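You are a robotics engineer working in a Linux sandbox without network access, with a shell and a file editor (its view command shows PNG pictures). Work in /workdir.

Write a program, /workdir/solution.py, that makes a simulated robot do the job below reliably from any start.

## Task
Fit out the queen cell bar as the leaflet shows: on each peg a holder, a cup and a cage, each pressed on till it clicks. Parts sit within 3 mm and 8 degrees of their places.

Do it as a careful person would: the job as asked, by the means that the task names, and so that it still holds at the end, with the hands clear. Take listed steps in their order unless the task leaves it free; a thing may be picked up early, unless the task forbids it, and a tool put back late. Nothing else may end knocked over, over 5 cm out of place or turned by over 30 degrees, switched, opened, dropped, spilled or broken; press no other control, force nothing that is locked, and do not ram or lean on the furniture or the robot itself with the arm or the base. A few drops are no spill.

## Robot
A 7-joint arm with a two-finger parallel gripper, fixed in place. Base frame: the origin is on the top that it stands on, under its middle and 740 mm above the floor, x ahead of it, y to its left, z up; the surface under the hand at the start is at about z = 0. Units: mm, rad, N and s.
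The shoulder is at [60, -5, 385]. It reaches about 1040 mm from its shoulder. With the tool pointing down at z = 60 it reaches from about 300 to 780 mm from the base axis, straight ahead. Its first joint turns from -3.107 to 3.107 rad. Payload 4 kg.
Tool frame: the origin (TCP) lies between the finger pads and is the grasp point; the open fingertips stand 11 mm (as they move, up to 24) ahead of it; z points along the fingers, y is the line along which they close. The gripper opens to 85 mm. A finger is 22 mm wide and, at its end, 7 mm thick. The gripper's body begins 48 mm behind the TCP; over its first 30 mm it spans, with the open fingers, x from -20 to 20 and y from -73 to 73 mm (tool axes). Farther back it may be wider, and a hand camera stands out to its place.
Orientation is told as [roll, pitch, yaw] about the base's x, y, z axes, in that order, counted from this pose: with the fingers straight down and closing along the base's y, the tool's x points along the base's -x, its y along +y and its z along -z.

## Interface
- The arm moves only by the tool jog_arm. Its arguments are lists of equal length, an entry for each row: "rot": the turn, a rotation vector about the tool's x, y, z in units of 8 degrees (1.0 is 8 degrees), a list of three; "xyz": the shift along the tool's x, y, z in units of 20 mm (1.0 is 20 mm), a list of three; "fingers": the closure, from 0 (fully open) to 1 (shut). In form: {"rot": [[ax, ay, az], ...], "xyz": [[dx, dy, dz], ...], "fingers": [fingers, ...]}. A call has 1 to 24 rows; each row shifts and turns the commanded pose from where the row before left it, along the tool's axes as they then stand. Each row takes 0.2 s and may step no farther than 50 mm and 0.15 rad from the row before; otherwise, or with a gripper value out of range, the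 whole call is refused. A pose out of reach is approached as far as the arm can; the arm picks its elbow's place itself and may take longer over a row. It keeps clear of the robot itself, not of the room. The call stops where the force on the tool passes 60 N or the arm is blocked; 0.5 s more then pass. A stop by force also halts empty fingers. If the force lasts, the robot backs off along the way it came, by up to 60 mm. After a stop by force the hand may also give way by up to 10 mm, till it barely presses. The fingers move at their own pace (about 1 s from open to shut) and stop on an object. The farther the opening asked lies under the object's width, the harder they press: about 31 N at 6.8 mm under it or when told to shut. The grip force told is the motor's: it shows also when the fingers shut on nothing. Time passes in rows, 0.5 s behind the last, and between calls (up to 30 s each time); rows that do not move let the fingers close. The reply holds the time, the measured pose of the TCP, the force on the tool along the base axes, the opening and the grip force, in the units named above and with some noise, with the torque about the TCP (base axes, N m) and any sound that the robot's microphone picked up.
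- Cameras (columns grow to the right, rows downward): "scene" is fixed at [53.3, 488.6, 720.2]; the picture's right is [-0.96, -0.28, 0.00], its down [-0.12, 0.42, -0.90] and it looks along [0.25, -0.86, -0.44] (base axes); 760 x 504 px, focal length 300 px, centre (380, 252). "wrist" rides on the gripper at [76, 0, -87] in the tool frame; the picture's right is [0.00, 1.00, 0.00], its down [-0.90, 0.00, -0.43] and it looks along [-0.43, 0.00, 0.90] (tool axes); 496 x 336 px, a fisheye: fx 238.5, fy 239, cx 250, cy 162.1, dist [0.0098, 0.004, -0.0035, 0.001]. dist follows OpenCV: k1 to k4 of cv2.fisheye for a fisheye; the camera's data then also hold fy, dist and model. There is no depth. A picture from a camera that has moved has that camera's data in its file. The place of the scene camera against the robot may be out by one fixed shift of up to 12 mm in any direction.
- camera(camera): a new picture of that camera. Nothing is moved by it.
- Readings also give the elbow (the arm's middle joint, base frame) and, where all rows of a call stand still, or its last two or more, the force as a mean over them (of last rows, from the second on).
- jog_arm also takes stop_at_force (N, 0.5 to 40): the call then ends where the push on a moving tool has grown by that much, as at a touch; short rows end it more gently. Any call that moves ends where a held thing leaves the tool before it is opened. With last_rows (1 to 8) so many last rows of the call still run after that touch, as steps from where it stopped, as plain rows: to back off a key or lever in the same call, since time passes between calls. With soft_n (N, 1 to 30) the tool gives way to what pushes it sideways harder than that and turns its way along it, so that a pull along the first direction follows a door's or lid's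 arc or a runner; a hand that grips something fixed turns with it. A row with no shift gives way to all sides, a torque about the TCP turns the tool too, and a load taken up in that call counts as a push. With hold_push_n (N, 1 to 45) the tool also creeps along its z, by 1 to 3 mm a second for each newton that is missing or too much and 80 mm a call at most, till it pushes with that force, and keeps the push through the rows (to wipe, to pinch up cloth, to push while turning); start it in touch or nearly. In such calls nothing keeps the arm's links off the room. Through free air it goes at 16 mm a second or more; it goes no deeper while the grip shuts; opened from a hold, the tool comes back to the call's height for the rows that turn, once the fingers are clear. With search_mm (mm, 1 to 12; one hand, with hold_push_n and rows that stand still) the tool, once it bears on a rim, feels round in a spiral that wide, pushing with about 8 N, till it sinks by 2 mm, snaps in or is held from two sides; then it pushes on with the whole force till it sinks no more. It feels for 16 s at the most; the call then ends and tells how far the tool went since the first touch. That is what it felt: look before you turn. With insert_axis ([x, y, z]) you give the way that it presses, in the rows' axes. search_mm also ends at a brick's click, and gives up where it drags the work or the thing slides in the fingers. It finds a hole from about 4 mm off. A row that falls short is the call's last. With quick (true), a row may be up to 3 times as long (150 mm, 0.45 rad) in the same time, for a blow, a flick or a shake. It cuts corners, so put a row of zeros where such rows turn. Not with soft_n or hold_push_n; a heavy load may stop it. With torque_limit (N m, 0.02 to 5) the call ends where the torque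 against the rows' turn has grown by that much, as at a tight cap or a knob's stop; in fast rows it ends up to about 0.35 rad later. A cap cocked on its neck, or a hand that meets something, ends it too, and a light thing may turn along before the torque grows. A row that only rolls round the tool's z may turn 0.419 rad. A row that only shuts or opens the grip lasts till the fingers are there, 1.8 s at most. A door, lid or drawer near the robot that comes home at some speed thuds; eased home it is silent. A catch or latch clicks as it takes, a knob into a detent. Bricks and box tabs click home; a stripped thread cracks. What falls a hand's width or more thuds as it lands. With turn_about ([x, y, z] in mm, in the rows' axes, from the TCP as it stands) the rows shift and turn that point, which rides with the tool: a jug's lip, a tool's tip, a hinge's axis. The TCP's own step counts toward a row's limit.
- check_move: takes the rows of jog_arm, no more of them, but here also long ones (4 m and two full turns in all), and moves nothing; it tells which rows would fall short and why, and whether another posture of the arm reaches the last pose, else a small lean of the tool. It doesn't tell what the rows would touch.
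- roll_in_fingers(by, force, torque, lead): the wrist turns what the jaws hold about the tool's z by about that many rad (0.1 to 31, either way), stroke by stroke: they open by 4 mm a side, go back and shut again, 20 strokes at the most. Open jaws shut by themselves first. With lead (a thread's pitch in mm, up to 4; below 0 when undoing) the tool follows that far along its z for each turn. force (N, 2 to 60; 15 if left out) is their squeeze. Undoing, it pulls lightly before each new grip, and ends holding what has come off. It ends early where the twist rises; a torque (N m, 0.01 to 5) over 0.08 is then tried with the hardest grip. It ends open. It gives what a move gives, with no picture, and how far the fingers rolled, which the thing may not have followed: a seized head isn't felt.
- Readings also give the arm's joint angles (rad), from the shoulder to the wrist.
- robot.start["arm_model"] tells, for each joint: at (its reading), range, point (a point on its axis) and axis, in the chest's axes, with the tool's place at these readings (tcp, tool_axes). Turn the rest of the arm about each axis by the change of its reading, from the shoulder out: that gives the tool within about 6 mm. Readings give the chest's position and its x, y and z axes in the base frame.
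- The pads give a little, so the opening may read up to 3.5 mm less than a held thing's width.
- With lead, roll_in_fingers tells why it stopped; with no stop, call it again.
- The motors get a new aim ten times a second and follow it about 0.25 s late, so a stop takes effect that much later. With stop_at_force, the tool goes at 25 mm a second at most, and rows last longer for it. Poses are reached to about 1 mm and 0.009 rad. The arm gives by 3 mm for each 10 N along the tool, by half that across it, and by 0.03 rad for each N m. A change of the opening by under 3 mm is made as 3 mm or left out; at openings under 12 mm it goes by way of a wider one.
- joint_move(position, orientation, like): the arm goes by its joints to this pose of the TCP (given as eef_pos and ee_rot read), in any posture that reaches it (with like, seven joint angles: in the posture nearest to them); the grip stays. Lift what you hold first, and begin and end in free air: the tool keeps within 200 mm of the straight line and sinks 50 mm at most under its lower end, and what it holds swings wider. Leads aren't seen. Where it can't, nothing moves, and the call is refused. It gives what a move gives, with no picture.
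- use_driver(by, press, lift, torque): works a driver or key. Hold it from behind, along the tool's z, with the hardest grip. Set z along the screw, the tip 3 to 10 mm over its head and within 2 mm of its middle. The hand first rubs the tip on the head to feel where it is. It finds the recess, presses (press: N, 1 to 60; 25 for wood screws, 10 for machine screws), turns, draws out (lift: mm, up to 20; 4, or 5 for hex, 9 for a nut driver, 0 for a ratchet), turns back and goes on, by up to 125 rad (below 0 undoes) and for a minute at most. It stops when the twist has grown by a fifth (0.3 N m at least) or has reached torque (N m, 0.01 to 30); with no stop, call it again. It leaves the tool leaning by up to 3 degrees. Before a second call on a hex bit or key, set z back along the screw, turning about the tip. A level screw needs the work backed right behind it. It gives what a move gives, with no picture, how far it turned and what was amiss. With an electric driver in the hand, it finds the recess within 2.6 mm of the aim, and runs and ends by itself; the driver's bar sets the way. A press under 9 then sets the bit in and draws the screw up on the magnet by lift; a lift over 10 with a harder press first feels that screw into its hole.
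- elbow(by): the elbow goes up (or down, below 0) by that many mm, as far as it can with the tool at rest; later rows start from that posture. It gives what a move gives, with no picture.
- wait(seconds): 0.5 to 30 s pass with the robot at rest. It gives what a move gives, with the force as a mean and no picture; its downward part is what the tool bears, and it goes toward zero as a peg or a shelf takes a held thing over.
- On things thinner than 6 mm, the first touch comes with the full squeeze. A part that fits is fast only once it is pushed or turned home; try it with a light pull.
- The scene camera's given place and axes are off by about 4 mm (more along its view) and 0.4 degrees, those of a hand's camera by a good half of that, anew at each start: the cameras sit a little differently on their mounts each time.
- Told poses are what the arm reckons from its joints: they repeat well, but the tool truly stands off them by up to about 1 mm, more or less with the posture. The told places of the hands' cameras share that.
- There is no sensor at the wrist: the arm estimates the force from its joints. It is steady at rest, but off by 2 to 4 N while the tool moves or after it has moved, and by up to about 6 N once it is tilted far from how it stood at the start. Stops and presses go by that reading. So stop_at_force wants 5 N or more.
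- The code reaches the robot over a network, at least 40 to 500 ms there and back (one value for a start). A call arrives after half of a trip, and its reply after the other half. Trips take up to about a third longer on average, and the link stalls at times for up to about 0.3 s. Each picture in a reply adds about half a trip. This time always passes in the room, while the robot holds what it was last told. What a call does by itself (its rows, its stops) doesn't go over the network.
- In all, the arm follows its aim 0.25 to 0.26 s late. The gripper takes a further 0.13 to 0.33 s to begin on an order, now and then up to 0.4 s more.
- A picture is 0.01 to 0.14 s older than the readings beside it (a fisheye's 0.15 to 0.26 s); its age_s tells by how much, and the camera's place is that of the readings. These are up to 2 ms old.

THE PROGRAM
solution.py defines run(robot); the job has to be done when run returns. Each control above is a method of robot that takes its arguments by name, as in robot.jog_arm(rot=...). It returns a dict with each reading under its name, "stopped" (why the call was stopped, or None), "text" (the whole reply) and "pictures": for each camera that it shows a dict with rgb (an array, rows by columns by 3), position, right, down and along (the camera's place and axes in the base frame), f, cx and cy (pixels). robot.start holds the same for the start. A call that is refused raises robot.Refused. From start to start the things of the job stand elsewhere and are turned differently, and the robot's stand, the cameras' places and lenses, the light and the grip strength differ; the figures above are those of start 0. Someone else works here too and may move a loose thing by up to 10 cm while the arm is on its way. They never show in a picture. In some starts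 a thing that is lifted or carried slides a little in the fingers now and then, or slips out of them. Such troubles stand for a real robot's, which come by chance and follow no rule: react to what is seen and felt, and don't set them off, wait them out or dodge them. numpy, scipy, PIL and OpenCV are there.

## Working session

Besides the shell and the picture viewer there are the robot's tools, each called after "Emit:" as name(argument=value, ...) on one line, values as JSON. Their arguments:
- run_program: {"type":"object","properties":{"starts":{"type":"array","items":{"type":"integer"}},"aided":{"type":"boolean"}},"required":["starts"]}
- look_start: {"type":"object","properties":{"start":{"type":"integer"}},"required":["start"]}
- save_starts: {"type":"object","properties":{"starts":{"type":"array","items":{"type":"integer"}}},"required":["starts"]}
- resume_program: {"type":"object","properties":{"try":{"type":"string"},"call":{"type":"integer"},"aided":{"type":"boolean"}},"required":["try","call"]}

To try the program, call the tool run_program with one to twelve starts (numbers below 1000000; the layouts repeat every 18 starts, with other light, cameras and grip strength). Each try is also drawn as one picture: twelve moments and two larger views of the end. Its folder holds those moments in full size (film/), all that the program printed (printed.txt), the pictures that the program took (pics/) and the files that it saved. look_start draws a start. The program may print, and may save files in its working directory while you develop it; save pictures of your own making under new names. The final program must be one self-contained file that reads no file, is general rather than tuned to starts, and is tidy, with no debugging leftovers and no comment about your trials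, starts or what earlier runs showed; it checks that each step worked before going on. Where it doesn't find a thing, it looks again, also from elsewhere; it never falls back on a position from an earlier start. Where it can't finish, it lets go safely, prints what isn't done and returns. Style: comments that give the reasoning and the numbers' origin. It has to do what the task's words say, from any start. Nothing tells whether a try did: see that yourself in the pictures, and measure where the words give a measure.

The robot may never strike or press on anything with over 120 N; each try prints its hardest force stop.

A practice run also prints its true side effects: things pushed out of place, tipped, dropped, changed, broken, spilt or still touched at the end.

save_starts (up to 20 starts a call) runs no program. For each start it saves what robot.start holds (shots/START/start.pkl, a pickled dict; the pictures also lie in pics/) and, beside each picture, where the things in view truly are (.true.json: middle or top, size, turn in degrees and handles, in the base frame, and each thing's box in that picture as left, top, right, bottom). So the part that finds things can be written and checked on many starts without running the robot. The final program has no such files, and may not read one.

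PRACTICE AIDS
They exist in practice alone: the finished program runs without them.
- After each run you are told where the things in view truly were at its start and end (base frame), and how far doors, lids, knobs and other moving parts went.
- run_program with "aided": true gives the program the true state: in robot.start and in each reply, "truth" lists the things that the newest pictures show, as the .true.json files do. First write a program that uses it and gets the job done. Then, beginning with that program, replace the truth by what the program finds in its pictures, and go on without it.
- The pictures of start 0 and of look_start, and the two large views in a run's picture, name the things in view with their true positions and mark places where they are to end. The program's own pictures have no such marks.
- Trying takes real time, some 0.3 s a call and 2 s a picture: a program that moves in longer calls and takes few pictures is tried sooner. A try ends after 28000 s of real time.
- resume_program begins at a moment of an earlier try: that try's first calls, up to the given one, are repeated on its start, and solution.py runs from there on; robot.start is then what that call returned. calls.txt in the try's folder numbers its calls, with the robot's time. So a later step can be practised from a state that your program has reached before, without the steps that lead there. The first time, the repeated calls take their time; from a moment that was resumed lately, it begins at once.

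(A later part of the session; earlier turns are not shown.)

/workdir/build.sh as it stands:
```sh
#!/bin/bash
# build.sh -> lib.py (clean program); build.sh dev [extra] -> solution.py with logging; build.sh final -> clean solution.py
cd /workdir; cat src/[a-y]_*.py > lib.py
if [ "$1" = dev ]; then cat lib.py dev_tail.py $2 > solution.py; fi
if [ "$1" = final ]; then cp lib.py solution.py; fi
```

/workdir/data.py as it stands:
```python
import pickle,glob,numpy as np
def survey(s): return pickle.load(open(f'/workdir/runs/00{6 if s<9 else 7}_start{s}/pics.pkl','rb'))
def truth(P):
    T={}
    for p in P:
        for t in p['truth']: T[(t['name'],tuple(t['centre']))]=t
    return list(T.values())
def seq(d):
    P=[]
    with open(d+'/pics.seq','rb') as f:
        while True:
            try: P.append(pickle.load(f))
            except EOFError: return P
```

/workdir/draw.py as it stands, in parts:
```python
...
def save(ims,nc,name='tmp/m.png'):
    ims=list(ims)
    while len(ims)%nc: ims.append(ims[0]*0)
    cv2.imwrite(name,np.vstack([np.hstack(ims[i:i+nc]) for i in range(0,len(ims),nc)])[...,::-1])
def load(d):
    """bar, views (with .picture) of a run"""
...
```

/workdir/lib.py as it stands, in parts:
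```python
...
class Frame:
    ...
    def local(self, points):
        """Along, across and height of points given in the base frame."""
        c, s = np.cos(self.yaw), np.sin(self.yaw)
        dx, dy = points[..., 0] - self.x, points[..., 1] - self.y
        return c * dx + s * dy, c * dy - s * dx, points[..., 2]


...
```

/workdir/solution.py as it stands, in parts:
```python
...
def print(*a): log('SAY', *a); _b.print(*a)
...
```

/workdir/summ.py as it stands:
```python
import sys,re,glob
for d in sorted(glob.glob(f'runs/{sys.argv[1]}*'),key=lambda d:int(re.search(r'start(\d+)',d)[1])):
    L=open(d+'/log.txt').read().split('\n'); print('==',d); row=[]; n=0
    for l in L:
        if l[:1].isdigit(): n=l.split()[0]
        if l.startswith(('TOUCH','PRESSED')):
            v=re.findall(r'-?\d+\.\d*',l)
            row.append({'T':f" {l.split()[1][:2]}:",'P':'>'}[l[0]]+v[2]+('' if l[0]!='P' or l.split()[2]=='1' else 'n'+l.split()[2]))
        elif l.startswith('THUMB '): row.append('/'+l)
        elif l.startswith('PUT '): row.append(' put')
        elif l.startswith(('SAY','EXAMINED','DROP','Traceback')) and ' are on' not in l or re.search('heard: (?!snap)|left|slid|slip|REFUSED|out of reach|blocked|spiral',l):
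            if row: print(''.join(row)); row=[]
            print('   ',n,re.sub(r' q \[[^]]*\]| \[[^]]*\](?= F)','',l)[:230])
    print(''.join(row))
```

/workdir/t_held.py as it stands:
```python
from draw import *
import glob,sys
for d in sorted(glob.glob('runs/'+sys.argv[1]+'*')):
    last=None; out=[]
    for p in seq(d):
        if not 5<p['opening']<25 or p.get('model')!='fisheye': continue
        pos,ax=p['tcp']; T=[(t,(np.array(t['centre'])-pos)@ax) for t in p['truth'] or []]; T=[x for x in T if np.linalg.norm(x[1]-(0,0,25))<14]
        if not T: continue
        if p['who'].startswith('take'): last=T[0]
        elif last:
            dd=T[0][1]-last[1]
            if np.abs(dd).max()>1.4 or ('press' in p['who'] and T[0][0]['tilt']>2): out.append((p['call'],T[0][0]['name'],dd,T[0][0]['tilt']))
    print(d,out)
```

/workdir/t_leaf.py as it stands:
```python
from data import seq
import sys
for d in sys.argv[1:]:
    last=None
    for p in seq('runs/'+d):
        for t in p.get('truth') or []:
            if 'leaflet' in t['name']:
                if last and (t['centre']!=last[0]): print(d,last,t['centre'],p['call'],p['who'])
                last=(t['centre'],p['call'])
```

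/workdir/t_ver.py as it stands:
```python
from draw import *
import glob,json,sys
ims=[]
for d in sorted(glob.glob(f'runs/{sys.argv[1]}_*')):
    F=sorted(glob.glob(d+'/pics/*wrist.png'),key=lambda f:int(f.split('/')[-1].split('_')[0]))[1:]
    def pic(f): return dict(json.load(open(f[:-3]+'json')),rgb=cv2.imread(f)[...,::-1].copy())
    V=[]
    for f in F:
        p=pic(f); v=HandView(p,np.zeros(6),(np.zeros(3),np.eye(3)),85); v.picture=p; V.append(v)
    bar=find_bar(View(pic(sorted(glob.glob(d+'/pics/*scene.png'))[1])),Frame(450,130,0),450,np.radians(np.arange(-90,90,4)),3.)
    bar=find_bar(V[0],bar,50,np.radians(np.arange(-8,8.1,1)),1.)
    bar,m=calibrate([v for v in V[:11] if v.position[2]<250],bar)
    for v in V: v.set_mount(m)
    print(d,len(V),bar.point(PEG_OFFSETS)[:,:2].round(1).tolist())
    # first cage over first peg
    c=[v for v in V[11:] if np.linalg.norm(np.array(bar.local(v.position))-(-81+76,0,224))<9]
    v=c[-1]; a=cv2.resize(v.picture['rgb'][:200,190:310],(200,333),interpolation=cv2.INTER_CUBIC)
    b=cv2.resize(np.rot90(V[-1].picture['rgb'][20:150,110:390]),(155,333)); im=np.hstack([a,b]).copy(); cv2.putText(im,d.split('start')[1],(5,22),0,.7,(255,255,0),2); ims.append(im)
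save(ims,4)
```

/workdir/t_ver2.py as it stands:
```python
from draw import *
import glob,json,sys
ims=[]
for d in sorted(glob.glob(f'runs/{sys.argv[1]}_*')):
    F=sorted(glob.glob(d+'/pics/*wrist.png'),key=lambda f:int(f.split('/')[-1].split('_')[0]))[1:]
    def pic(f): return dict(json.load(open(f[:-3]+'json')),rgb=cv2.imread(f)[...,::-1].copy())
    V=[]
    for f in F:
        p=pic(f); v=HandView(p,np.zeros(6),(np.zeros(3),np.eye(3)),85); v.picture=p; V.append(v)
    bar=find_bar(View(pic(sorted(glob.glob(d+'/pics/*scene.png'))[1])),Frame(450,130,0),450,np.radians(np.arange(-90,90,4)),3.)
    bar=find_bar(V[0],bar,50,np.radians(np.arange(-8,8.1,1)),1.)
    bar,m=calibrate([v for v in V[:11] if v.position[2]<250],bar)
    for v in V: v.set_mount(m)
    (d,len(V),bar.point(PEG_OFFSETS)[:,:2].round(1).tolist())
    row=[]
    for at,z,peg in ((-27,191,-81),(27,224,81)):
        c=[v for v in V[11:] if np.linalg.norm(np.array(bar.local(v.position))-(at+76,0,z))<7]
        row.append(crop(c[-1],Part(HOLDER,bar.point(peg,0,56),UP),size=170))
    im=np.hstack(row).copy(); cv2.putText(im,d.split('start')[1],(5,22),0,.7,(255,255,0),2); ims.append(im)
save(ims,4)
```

View /workdir/tmp/m.png

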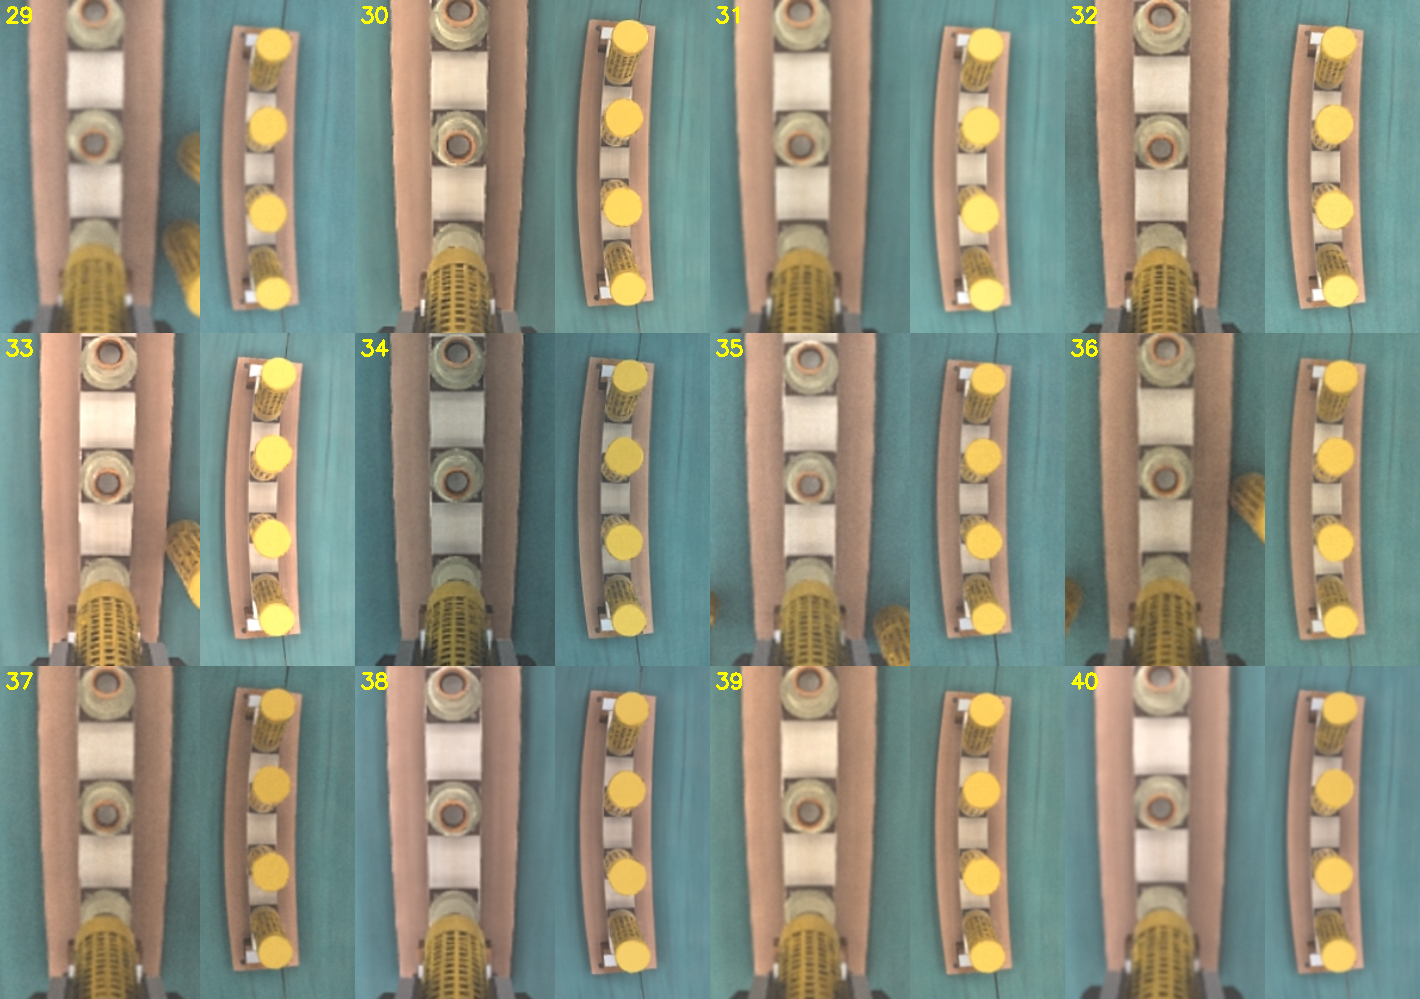

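Emit:
run_program(starts=[29,39,34], aided=true)

```text
start 29: the program ran to its end; ended at 688 s after 356 calls; force stops 0; side effects: none; picture: runs/032_start29/film.png
truly, at the start (base frame, mm): cup holder middle [584.0, -38.0, 10.0], turned 100.0 degrees; cell cup middle [571.0, -96.0, 9.0], turned -145.0 degrees; roller cage middle [410.0, -44.0, 36.0], turned -92.0 degrees; cup holder middle [516.0, -121.0, 10.0], turned 103.0 degrees; cell cup middle [334.0, 75.0, 9.0], turned 157.0 degrees; roller cage middle [503.0, 88.0, 36.0], turned 50.0 degrees; cup holder middle [452.0, -125.0, 10.0], turned 160.0 degrees; cell cup middle [268.0, -2.0, 9.0], turned -145.0 degrees; roller cage middle [377.0, 79.0, 36.0], turned -4.0 degrees; cup holder middle [444.0, 107.0, 10.0], turned -91.0 degrees; cell cup middle [665.0, -101.0, 9.0], turned -9.0 degrees; roller cage middle [358.0, -39.0, 36.0], turned -34.0 degrees
truly, at the end (base frame, mm): roller cage middle [423.0, 15.0, 76.0], turned -85.0 degrees; roller cage middle [369.0, 15.0, 76.0], turned 39.0 degrees; roller cage middle [477.0, 15.0, 76.0], turned -77.0 degrees; roller cage middle [531.0, 15.0, 76.0], turned -87.0 degrees; cell bar leaflet middle [424.0, -262.0, 133.0], turned -180.0 degrees
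the cup is not between the fingers; looking again
4 of 4 holders are on
4 of 4 cups are on
4 of 4 cages are on

start 39: the program ran to its end; ended at 1023 s after 572 calls; force stops 0; side effects: none; picture: runs/032_start39/film.png
truly, at the start (base frame, mm): cup holder middle [215.0, 515.0, 10.0], turned 63.0 degrees; cell cup middle [501.0, 555.0, 9.0], turned -147.0 degrees; roller cage middle [280.0, 541.0, 36.0], turned 97.0 degrees; cup holder middle [530.0, 532.0, 10.0], turned 130.0 degrees; cell cup middle [298.0, 315.0, 9.0], turned 12.0 degrees; roller cage middle [264.0, 226.0, 36.0], turned 15.0 degrees; cup holder middle [397.0, 401.0, 10.0], turned 175.0 degrees; cell cup middle [333.0, 559.0, 9.0], turned -81.0 degrees; roller cage middle [163.0, 207.0, 36.0], turned 77.0 degrees; cup holder middle [434.0, 546.0, 10.0], turned -23.0 degrees; cell cup middle [225.0, 191.0, 9.0], turned -92.0 degrees; roller cage middle [415.0, 346.0, 36.0], turned 173.0 degrees
truly, at the end (base frame, mm): roller cage middle [327.0, 419.0, 76.0], turned 72.0 degrees; roller cage middle [250.0, 342.0, 76.0], turned 12.0 degrees; roller cage middle [365.0, 457.0, 76.0], turned 111.0 degrees; roller cage middle [289.0, 381.0, 76.0], turned 174.0 degrees; cell bar leaflet middle [595.0, 253.0, 133.0], turned -135.0 degrees
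the holder is not between the fingers; looking again
the holder has slid in the fingers; looking again
the holder has slid in the fingers; looking again
a part has slipped from the fingers; looking again
4 of 4 holders are on
4 of 4 cups are on
4 of 4 cages are on

start 34: the program ran to its end; ended at 643 s after 359 calls; force stops 0; side effects: none; picture: runs/032_start34/film.png
truly, at the start (base frame, mm): cup holder middle [671.0, 94.0, 10.0], turned -39.0 degrees; cell cup middle [683.0, 243.0, 9.0], turned 86.0 degrees; roller cage middle [310.0, -26.0, 36.0], turned -139.0 degrees; cup holder middle [787.0, -40.0, 10.0], turned -41.0 degrees; cell cup middle [346.0, 137.0, 9.0], turned -119.0 degrees; roller cage middle [373.0, -52.0, 36.0], turned 112.0 degrees; cup holder middle [671.0, 40.0, 10.0], turned -77.0 degrees; cell cup middle [443.0, 20.0, 9.0], turned -45.0 degrees; roller cage middle [445.0, 209.0, 36.0], turned 33.0 degrees; cup holder middle [521.0, 146.0, 10.0], turned 132.0 degrees; cell cup middle [553.0, -1.0, 9.0], turned -30.0 degrees; roller cage middle [260.0, 53.0, 36.0], turned 147.0 degrees
truly, at the end (base frame, mm): roller cage middle [477.0, 65.0, 76.0], turned -134.0 degrees; roller cage middle [369.0, 65.0, 76.0], turned 121.0 degrees; roller cage middle [423.0, 65.0, 76.0], turned 4.0 degrees; cup holder middle [369.0, 65.0, 46.0], turned 109.0 degrees; roller cage middle [531.0, 65.0, 76.0], turned 93.0 degrees; cell bar leaflet middle [453.0, -209.0, 133.0], turned -174.0 degrees
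4 of 4 holders are on
4 of 4 cups are on
4 of 4 cages are on
```

```bash
cd /workdir && ./build.sh final && cmp solution.py runs/031_start29/solution.py && echo same; python t_ver2.py 031; python t_leaf.py 032_start29 032_start39; python - <<'E'
from data import seq
print([(p['call'],t['centre']) for p in seq('runs/032_start29') for t in p.get('truth') or [] if 'leaflet' in t['name']][:2])
E
python t_held.py 032; python summ.py 032 | cut -c1-300; grep -c -E "leant|hardest" runs/032_*/log.txt
```

```text
same
[(7, [424.0, -262.0, 133.0]), (10, [424.0, -262.0, 133.0])]
runs/032_start29 [(96, 'cup holder', array([1.42, 0.84, 0.4 ]), 0)]
runs/032_start34 [(120, 'cup holder', array([ 0.33, -0.03,  3.6 ]), 10)]
runs/032_start39 [(92, 'cup holder', array([ 0.84, -0.52,  7.8 ]), 1), (95, 'cup holder', array([0.55, 0.22, 7.4 ]), 2), (145, 'cup holder', array([ 0.5 , -0.16, -1.8 ]), 0), (148, 'cup holder', array([-0.13,  0.05, -1.5 ]), 0)]
== runs/032_start29
    24 24 first_survey>look_from>follow>raise_elbow 0 t48 [472.0, 18.3, 120.9] F [-0.1, 1.2, 1.0] o 85.3 0.2 E-36 out of reach, approached as far as the arm can: row 1
    31 31 first_survey>look_from>follow>raise_elbow 0 t59 [482.5, 8.9, 120.5] F [-0.6, 1.3, 0.0] o 85.3 0.0 E-75 out of reach, approached as far as the arm can: row 1
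    35 35 first_survey>look_from>follow>raise_elbow 0 t65 [582.2, -31.2, 260.5] F [0.8, 1.0, 0.1] o 85.3 0.1 E-60 out of reach, approached as far as the arm can: row 1
 ho:6.7>-0.1 ho:6.6>0.1 ho:6.5>0.2
    108 108 take>travel>follow>raise_elbow 0 t213 [585.5, -37.2, 107.7] F [-1.0, 0.9, -0.6] o 37.1 0.1 E60 out of reach, approached as far as the arm can: row 1
 ho:6.1>0.
    136 SAY the cup is not between the fingers; looking again
    154 154 look_from>travel>follow>raise_elbow 0 t298 [579.8, -34.9, 260.8] F [-1.6, -0.1, -0.6] o 85.3 0.0 E-43 out of reach, approached as far as the arm can: row 1
    162 162 examine>look_from>travel>follow>raise_elbow 0 t324 [714.4, -138.9, 99.6] F [-1.8, 1.1, -1.2] o 85.3 0.1 E37 out of reach, approached as far as the arm can: row 1
    170 EXAMINED cup[735.6 -92.8   8.5][ 0.  0. 10.]S
 cu:1.2>-0.3 cu:1.3>-0.1 put cu:1.7>0. cu:1.4>0. ca:1.1>-0.1 ca:1.2>0.2 ca:1.3>-0.1 ca:1.1>-0.1
== runs/032_start34
    30 30 first_survey>look_from>follow>raise_elbow 0 t54 [480.3, 55.3, 120.6] F [-0.8, -0.1, -1.7] o 85.2 0.0 E-41 out of reach, approached as far as the arm can: row 1
 ho:3.2>0.5 ho:6.2>0.3 ho:6.3>0.3 put ho:6.5>0.1
    147 147 examine>look_from>travel>follow>raise_elbow 0 t272 [428.5, -25.9, 107.6] F [-0.5, -0.2, 0.5] o 85.2 0.1 E63 out of reach, approached as far as the arm can: row 1
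    154 154 examine>look_from>travel>follow>raise_elbow 0 t286 [423.3, 68.6, 100.7] F [0.3, -0.5, -0.5] o 85.2 0.0 E-31 out of reach, approached as far as the arm can: row 1
    156 EXAMINED cup[442.   20.9   8.5][ 0.  0. 10.]S
 cu:2.3>0.8 cu:1.4>-0.1 cu:1.4>0.1 cu:1.3>-0.2 ca:1.4>0.2 ca:1.5>0.3 put ca:1.2>-0.1 put ca:0.9>-0.4
    357 357 withdraw>look_from>travel>follow>raise_elbow 0 t641 [449.5, 125.0, 200.4] F [-1.0, 0.9, -1.2] o 85.2 0.1 E40 out of reach, approached as far as the arm can: row 1

== runs/032_start39
    30 30 first_survey>look_from>follow>raise_elbow 0 t49 [335.6, 414.9, 120.6] F [-0.5, 0.0, -0.4] o 85.1 0.1 E-47 out of reach, approached as far as the arm can: row 1
    44 SAY the holder is not between the fingers; looking again
    62 62 look_from>travel>follow>raise_elbow 0 t116 [434.3, 455.4, 260.3] F [1.1, 0.1, -0.8] o 85.1 0.0 E-19 out of reach, approached as far as the arm can: row 1
    70 70 examine>look_from>travel>follow>raise_elbow 0 t138 [512.2, 440.1, 101.0] F [-2.3, -2.2, -1.5] o 85.1 0.2 E44 out of reach, approached as far as the arm can: row 1
    77 77 examine>look_from>travel>follow>raise_elbow 0 t150 [441.3, 502.9, 100.6] F [-1.3, -0.9, -1.7] o 85.1 0.1 E-27 out of reach, approached as far as the arm can: row 1
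    79 EXAMINED holder[486.5 483.8  10. ][ 0.  0. 10.]S
    92 SAY the holder has slid in the fingers; looking again
 put
    116 116 look_from>travel>follow>raise_elbow 0 t217 [435.0, 454.9, 259.6] F [0.1, -0.1, -1.1] o 85.1 0.0 E-21 out of reach, approached as far as the arm can: row 1
    123 123 examine>look_from>travel>follow>raise_elbow 0 t237 [229.1, 398.2, 99.8] F [-1.0, -1.1, -1.0] o 85.1 0.1 E42 out of reach, approached as far as the arm can: row 1
    130 130 examine>look_from>travel>follow>raise_elbow 0 t251 [138.5, 426.2, 99.8] F [-0.6, -1.4, -1.0] o 85.1 0.0 E-30 out of reach, approached as far as the arm can: row 1
    132 EXAMINED holder[189. 429.  10.][ 0.  0. 10.]S
    134 134 take>travel>follow>raise_elbow 0 t258 [189.3, 429.2, 106.8] F [-1.8, 1.2, 0.9] o 37.6 0.0 E34 out of reach, approached as far as the arm can: row 1
    145 SAY the holder has slid in the fingers; looking again
 put
    169 169 look_from>travel>follow>raise_elbow 0 t317 [435.6, 455.1, 260.2] F [-0.2, -0.7, -1.1] o 85.1 0.1 E-29 out of reach, approached as far as the arm can: row 1
    176 176 examine>look_from>travel>follow>raise_elbow 0 t337 [160.5, 356.6, 101.2] F [1.5, -0.4, -0.8] o 85.1 0.0 E43 out of reach, approached as far as the arm can: row 1
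    183 183 examine>look_from>travel>follow>raise_elbow 0 t351 [67.1, 370.0, 100.9] F [0.6, -2.4, -1.3] o 85.1 0.0 E-10 out of reach, approached as far as the arm can: row 1
    185 EXAMINED holder[117. 380.  10.][ 0.  0. 10.]S
    187 187 take>travel>follow>raise_elbow 0 t358 [117.6, 379.2, 108.0] F [0.4, -0.9, 0.7] o 37.6 0.0 E57 out of reach, approached as far as the arm can: row 1
    197 197 press_on>travel>follow>raise_elbow 0 t373 [250.6, 341.6, 115.6] F [-1.5, -1.5, -1.4] o 18.4 33.6 E61 out of reach, approached as far as the arm can: row 1
 ho:6.1>-0.2
    213 213 take>travel>follow>raise_elbow 0 t398 [216.9, 513.4, 107.3] F [-2.2, 0.5, -0.3] o 36.8 0.0 E36 out of reach, approached as far as the arm can: row 1
 ho:6.1>0.1 ho:4.1>0.6 ho:6.1>-0. cu:0.7>-0.5 cu:1.5>0.2 cu:1.3>-0.
    355 355 put_down>travel>follow 16 t640 [189.3, 431.8, 119.8] F [0.7, -0.5, -0.3] o 0.0 27.4 E4 stopped in row 16: the held thing left the tool; the commanded pose is now the measured one
    355 SAY a part has slipped from the fingers; looking again
    372 372 look_from>travel>follow>raise_elbow 0 t670 [434.7, 455.4, 259.8] F [0.5, -1.7, 0.0] o 85.1 0.2 E-17 out of reach, approached as far as the arm can: row 1
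    379 379 examine>look_from>travel>follow>raise_elbow 0 t688 [155.9, 415.8, 100.5] F [-0.7, -1.2, -0.9] o 85.1 0.1 E20 out of reach, approached as far as the arm can: row 1
    383 383 examine>look_from>travel>follow>raise_elbow 0 t695 [116.6, 487.1, 100.8] F [-1.1, 1.0, -2.7] o 85.1 0.1 E-50 out of reach, approached as far as the arm can: row 1
    387 387 examine>look_from>travel>follow>raise_elbow 0 t702 [62.1, 427.0, 100.5] F [-1.5, -0.5, -0.9] o 85.1 0.0 E-74 out of reach, approached as far as the arm can: row 1
    389 EXAMINED cup[111.5 437.    6.4][-9.8  1.6 -0.7]S
    391 391 take>travel>follow>raise_elbow 0 t708 [109.9, 437.3, 108.6] F [-0.3, 0.0, -0.5] o 23.7 0.2 E-20 out of reach, approached as far as the arm can: row 1
 put
    407 407 examine>look_from>travel>follow>raise_elbow 0 t740 [229.8, 423.1, 107.9] F [-1.4, 0.3, -0.6] o 85.1 0.1 E23 out of reach, approached as far as the arm can: row 1
    411 411 examine>look_from>travel>follow>raise_elbow 0 t747 [201.8, 500.0, 99.8] F [-0.7, -1.2, -0.4] o 85.1 0.0 E-48 out of reach, approached as far as the arm can: row 1
    415 415 examine>look_from>travel>follow>raise_elbow 0 t755 [138.6, 448.9, 99.8] F [-1.3, -0.1, -0.4] o 85.1 0.0 E-70 out of reach, approached as far as the arm can: row 1
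    417 EXAMINED cup[188.5 452.    6.4][-2.5  9.7 -0.7]S
 put
    434 434 examine>look_from>travel>follow>raise_elbow 0 t797 [207.9, 548.6, 110.5] F [-0.3, -0.8, 0.0] o 85.1 0.0 E47 out of reach, approached as far as the arm can: row 1
    441 441 examine>look_from>travel>follow>raise_elbow 0 t810 [114.9, 565.2, 100.6] F [1.3, -1.0, -0.8] o 85.1 0.0 E-51 out of reach, approached as far as the arm can: row 1
    443 EXAMINED cup[166.  572.    8.5][ 0.  0. 10.]S
    455 455 press_on>travel>follow>raise_elbow 0 t832 [364.8, 456.0, 119.3] F [-0.4, 0.9, -0.8] o 12.0 33.9 E36 out of reach, approached as far as the arm can: row 1
 cu:1.5>-0.5 ca:1.2>0.2 ca:1.4>0.1 ca:1.1>-0.3 put ca:1.4>-0.3
    570 570 withdraw>look_from>travel>follow>raise_elbow 0 t1021 [265.9, 442.0, 199.6] F [-1.2, 0.3, -0.4] o 84.8 0.1 E62 out of reach, approached as far as the arm can: row 1

runs/032_start29/log.txt:0
runs/032_start34/log.txt:0
runs/032_start39/log.txt:0Traceback (most recent call last):
  File "/workdir/t_ver2.py", line 18, in <module>
    row.append(crop(c[-1],Part(HOLDER,bar.point(peg,0,56),UP),size=170))
                    ~^^^^
IndexError: list index out of range
```

View /workdir/tmp/m.png

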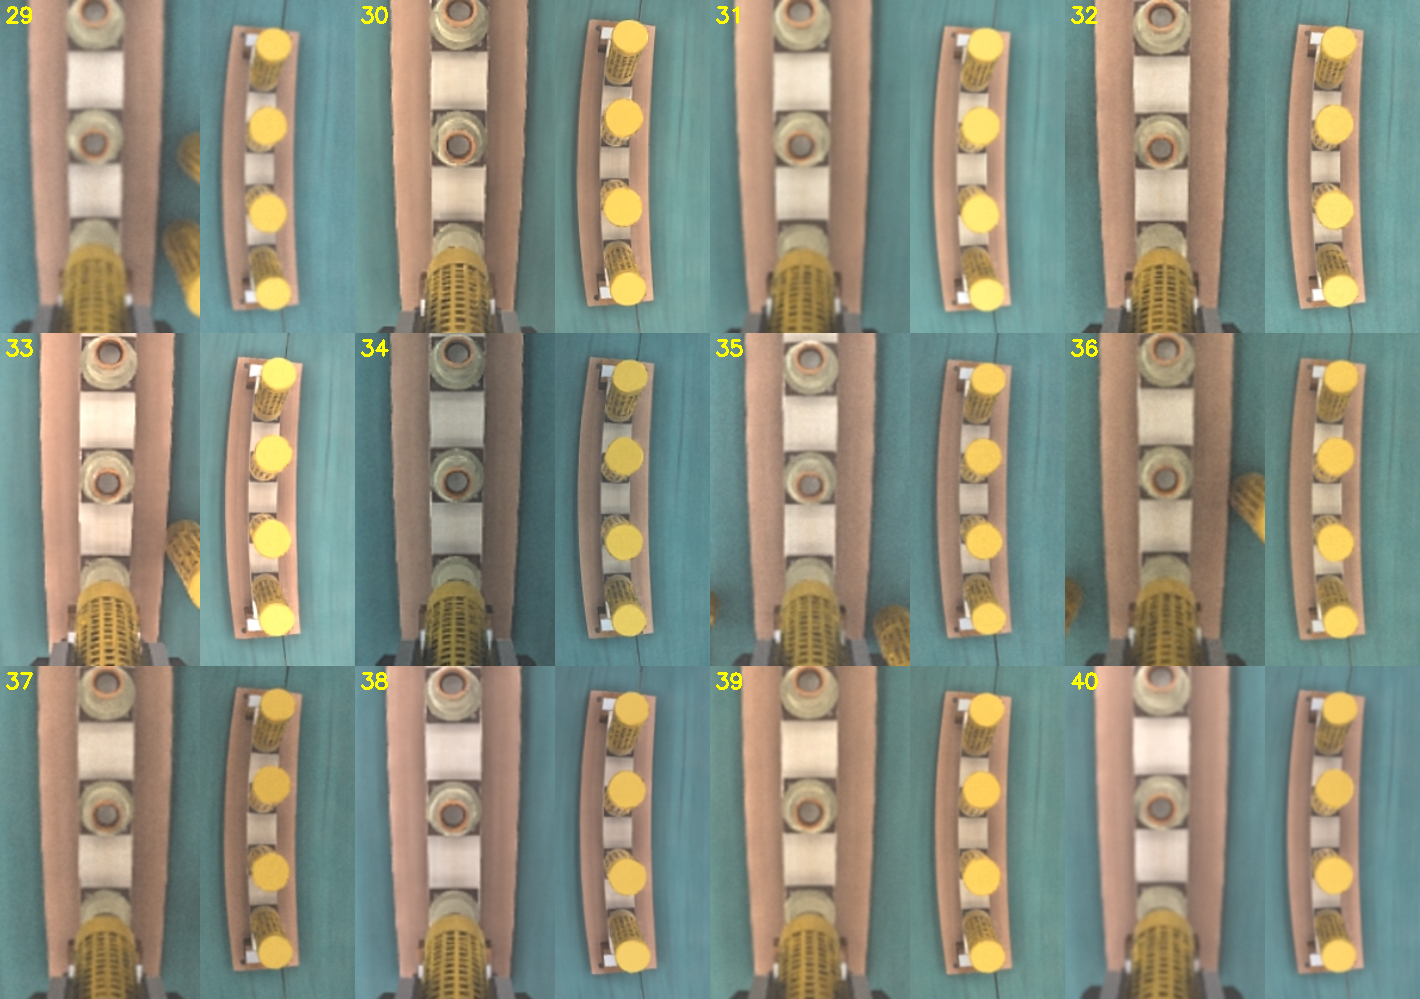

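```bash
cd /workdir && python - <<'E'
s=open('t_ver2.py').read()
s=s.replace("c=[v for v in V[11:] if np.linalg.norm(np.array(bar.local(v.position))-(at+76,0,z))<7]",
"c=[v for v in V[11:] if np.linalg.norm(np.array(bar.local(v.position))-(at+76,0,z))<7]\n        if not c:\n            print(d,'no view at',at,z); c=[v for v in V[11:] if np.linalg.norm(np.array(bar.local(v.position))-(at+76+(54 if peg<0 else -54),0,z))<9]")
s=s.replace("save(ims,4)","save(ims,4,'tmp/outer.png')")
open('t_ver2.py','w').write(s)
E
python t_ver2.py 031; python - <<'E'
import json,glob
d='runs/031_start39'
L=[l.split() for l in open(d+'/calls.txt')]
C=[int(l[0]) for l in L if l[3]=='camera'][1:]
F=sorted(glob.glob(d+'/pics/*wrist.json'),key=lambda f:int(f.split('/')[-1].split('_')[0]))[1:]
P=[json.load(open(f))['position'] for f in F]
for i,(c,p) in enumerate(zip(C,P)):
    if p[2]>380 and i: print([(C[k],P[k]) for k in (i-2,i-1)],[(l[0],l[1]) for l in L[C[i-1]-1:c]])
E
```

```text
runs/031_start35 no view at 27 224
[(78, [341.3, 432.7, 173.7]), (81, [209.1, 499.9, 201.7])] [('81', '151.5'), ('82', '155.5'), ('83', '158.3'), ('84', '160.2'), ('85', '161.3'), ('86', '164.4'), ('87', '165.9'), ('88', '166.0')]
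[(132, [341.9, 433.5, 173.1]), (145, [348.3, 457.8, 194.2])] [('145', '270.5'), ('146', '271.5'), ('147', '274.1'), ('148', '275.1'), ('149', '279.2'), ('150', '280.5'), ('151', '280.7')]
[(195, [379.8, 470.7, 174.2]), (198, [235.7, 523.0, 201.7])] [('198', '365.2'), ('199', '369.2'), ('200', '371.6'), ('201', '373.2'), ('202', '374.4'), ('203', '377.5'), ('204', '378.8'), ('205', '379.0')]
[(338, [379.6, 471.4, 189.6]), (349, [298.3, 248.6, 182.7])] [('349', '620.8'), ('350', '621.9'), ('351', '625.2'), ('352', '626.5'), ('353', '630.2'), ('354', '631.5'), ('355', '631.7')]
```

```bash
cd /workdir && cat > solution.py <<'E'
def run(robot):
    print(robot.start["text"])
    r = robot.camera(camera="wrist")
    p = robot.start["eef_pos"]
    print([(t["name"], t["centre"], t["tilt"]) for t in r.get("truth") or [] if abs(t["centre"][0]-p[0]) < 90 and abs(t["centre"][1]-p[1]) < 90])
E
```

```text
(no output)
```

Emit:
resume_program(try="031_start39", call=147, aided=true)

```text
start 39: the program ran to its end; ended at 275 s after 1 calls; force stops 0; side effects: none; picture: runs/033_start39/film.png
truly, at the start (base frame, mm): cup holder middle [215.0, 515.0, 10.0], turned 63.0 degrees; cell cup middle [501.0, 555.0, 9.0], turned -147.0 degrees; roller cage middle [280.0, 541.0, 36.0], turned 97.0 degrees; cup holder middle [530.0, 532.0, 10.0], turned 130.0 degrees; cell cup middle [298.0, 315.0, 9.0], turned 12.0 degrees; roller cage middle [264.0, 226.0, 36.0], turned 15.0 degrees; cup holder middle [397.0, 401.0, 10.0], turned 175.0 degrees; cell cup middle [333.0, 559.0, 9.0], turned -81.0 degrees; roller cage middle [163.0, 207.0, 36.0], turned 77.0 degrees; cup holder middle [434.0, 546.0, 10.0], turned -23.0 degrees; cell cup middle [225.0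, 191.0, 9.0], turned -92.0 degrees; roller cage middle [415.0, 346.0, 36.0], turned 173.0 degrees
truly, at the end (base frame, mm): cup holder middle [288.0, 381.0, 46.0], turned 46.0 degrees; cell cup middle [501.0, 555.0, 9.0], turned -147.0 degrees; roller cage middle [280.0, 541.0, 36.0], turned 97.0 degrees; cup holder middle [530.0, 532.0, 10.0], turned 130.0 degrees; cell cup middle [298.0, 315.0, 9.0], turned 12.0 degrees; roller cage middle [264.0, 226.0, 36.0], turned 15.0 degrees; cup holder middle [397.0, 401.0, 10.0], turned 175.0 degrees; cell cup middle [333.0, 559.0, 9.0], turned -81.0 degrees; roller cage middle [163.0, 207.0, 36.0], turned 77.0 degrees; cup holder middle [250.0, 342.0, 46.0], turned -33.0 degrees; cell cup middle [225.0, 191.0, 9.0], turned -92.0 degrees; roller cage middle [415.0, 346.0, 36.0], turned 173.0 degrees; cell bar leaflet middle [595.0, 253.0, 133.0], turned -135.0 degrees; bee candy tin middle [827.0, 474.0, 30.0], turned -147.0 degrees
time: 274.1
eef_pos: [397.2, 400.5, 70.4]
ee_rot: [0.0, 0.0, -0.869]
wrist_force: [-1.5, -0.7, -0.7]
torque: [0.09, -0.19, 0.05]
opening: 37.1
finger_force: 0.1
joint angles: [0.806, 0.942, -0.103, 1.574, 0.141, 0.634, 1.29]
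elbow: [298.8, 242.0, 633.0]
joints allow a turn about the tool's z of: [5.236, -2.443]
chest position: [0.0, 0.0, 384.7]
chest axes: [[1.0, 0.0, 0.0], [0.0, 1.0, 0.0], [0.0, 0.0, 1.0]]
stopped in row 9: the force on the tool changed by as much as was asked; the commanded pose now lies on the row's line, as far along as the tool got
[('cup holder', [397.0, 401.0, 10.0], 0), ('roller cage', [415.0, 346.0, 36.0], 0)]
```

Emit:
resume_program(try="031_start39", call=351, aided=true)

```text
start 39: the program ran to its end; ended at 626 s after 1 calls; force stops 0; side effects: none; picture: runs/034_start39/film.png
truly, at the start (base frame, mm): cup holder middle [215.0, 515.0, 10.0], turned 63.0 degrees; cell cup middle [501.0, 555.0, 9.0], turned -147.0 degrees; roller cage middle [280.0, 541.0, 36.0], turned 97.0 degrees; cup holder middle [530.0, 532.0, 10.0], turned 130.0 degrees; cell cup middle [298.0, 315.0, 9.0], turned 12.0 degrees; roller cage middle [264.0, 226.0, 36.0], turned 15.0 degrees; cup holder middle [397.0, 401.0, 10.0], turned 175.0 degrees; cell cup middle [333.0, 559.0, 9.0], turned -81.0 degrees; roller cage middle [163.0, 207.0, 36.0], turned 77.0 degrees; cup holder middle [434.0, 546.0, 10.0], turned -23.0 degrees; cell cup middle [225.0, 191.0, 9.0], turned -92.0 degrees; roller cage middle [415.0, 346.0, 36.0], turned 173.0 degrees
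truly, at the end (base frame, mm): cup holder middle [288.0, 381.0, 46.0], turned 46.0 degrees; cell cup middle [289.0, 381.0, 58.0], turned -153.0 degrees; roller cage middle [280.0, 541.0, 36.0], turned 97.0 degrees; cup holder middle [365.0, 457.0, 46.0], turned 79.0 degrees; cell cup middle [327.0, 419.0, 58.0], turned -76.0 degrees; roller cage middle [264.0, 226.0, 36.0], turned 15.0 degrees; cup holder middle [327.0, 419.0, 46.0], turned 81.0 degrees; cell cup middle [250.0, 342.0, 58.0], turned -90.0 degrees; roller cage middle [163.0, 207.0, 36.0], turned 77.0 degrees; cup holder middle [250.0, 342.0, 46.0], turned -33.0 degrees; roller cage middle [415.0, 346.0, 36.0], turned 173.0 degrees; grafting tool middle [219.0, -79.0, 4.0], turned -111.0 degrees; cell bar leaflet middle [595.0, 253.0, 133.0], turned -135.0 degrees
time: 625.1
eef_pos: [228.2, 192.9, 31.1]
ee_rot: [0.002, -0.17, -2.464]
wrist_force: [0.3, -0.6, 0.8]
torque: [0.15, -0.08, -0.08]
opening: 24.0
finger_force: 0.1
joint angles: [0.866, 0.888, 0.058, 2.316, -0.576, 0.126, 0.431]
elbow: [275.8, 245.0, 650.0]
joints allow a turn about the tool's z of: [4.363, -4.538]
chest position: [0.0, 0.0, 384.7]
chest axes: [[1.0, 0.0, 0.0], [0.0, 1.0, 0.0], [0.0, 0.0, 1.0]]
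[('roller cage', [264.0, 226.0, 36.0], 0), ('roller cage', [163.0, 207.0, 36.0], 0)]
```

```bash
cd /workdir && ./build.sh final && cmp solution.py runs/031_start29/solution.py && echo "final restored"
```

```text
final restored
```

View /workdir/tmp/outer.png

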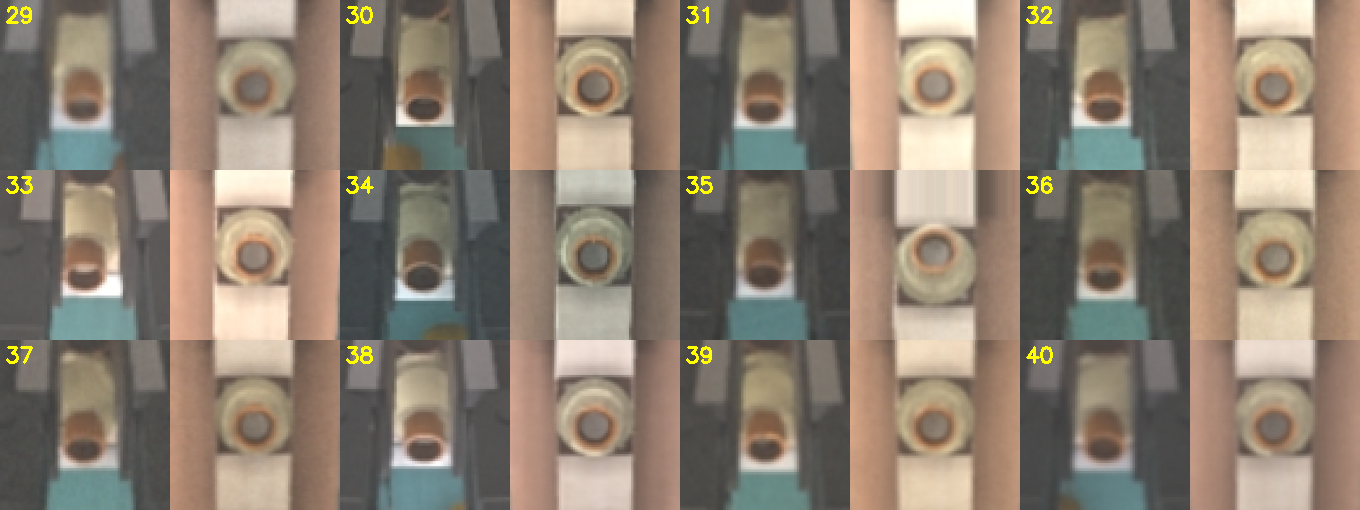

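```bash
cd /workdir; cmp solution.py old/final_v2.py
```

```text
(no output)
```

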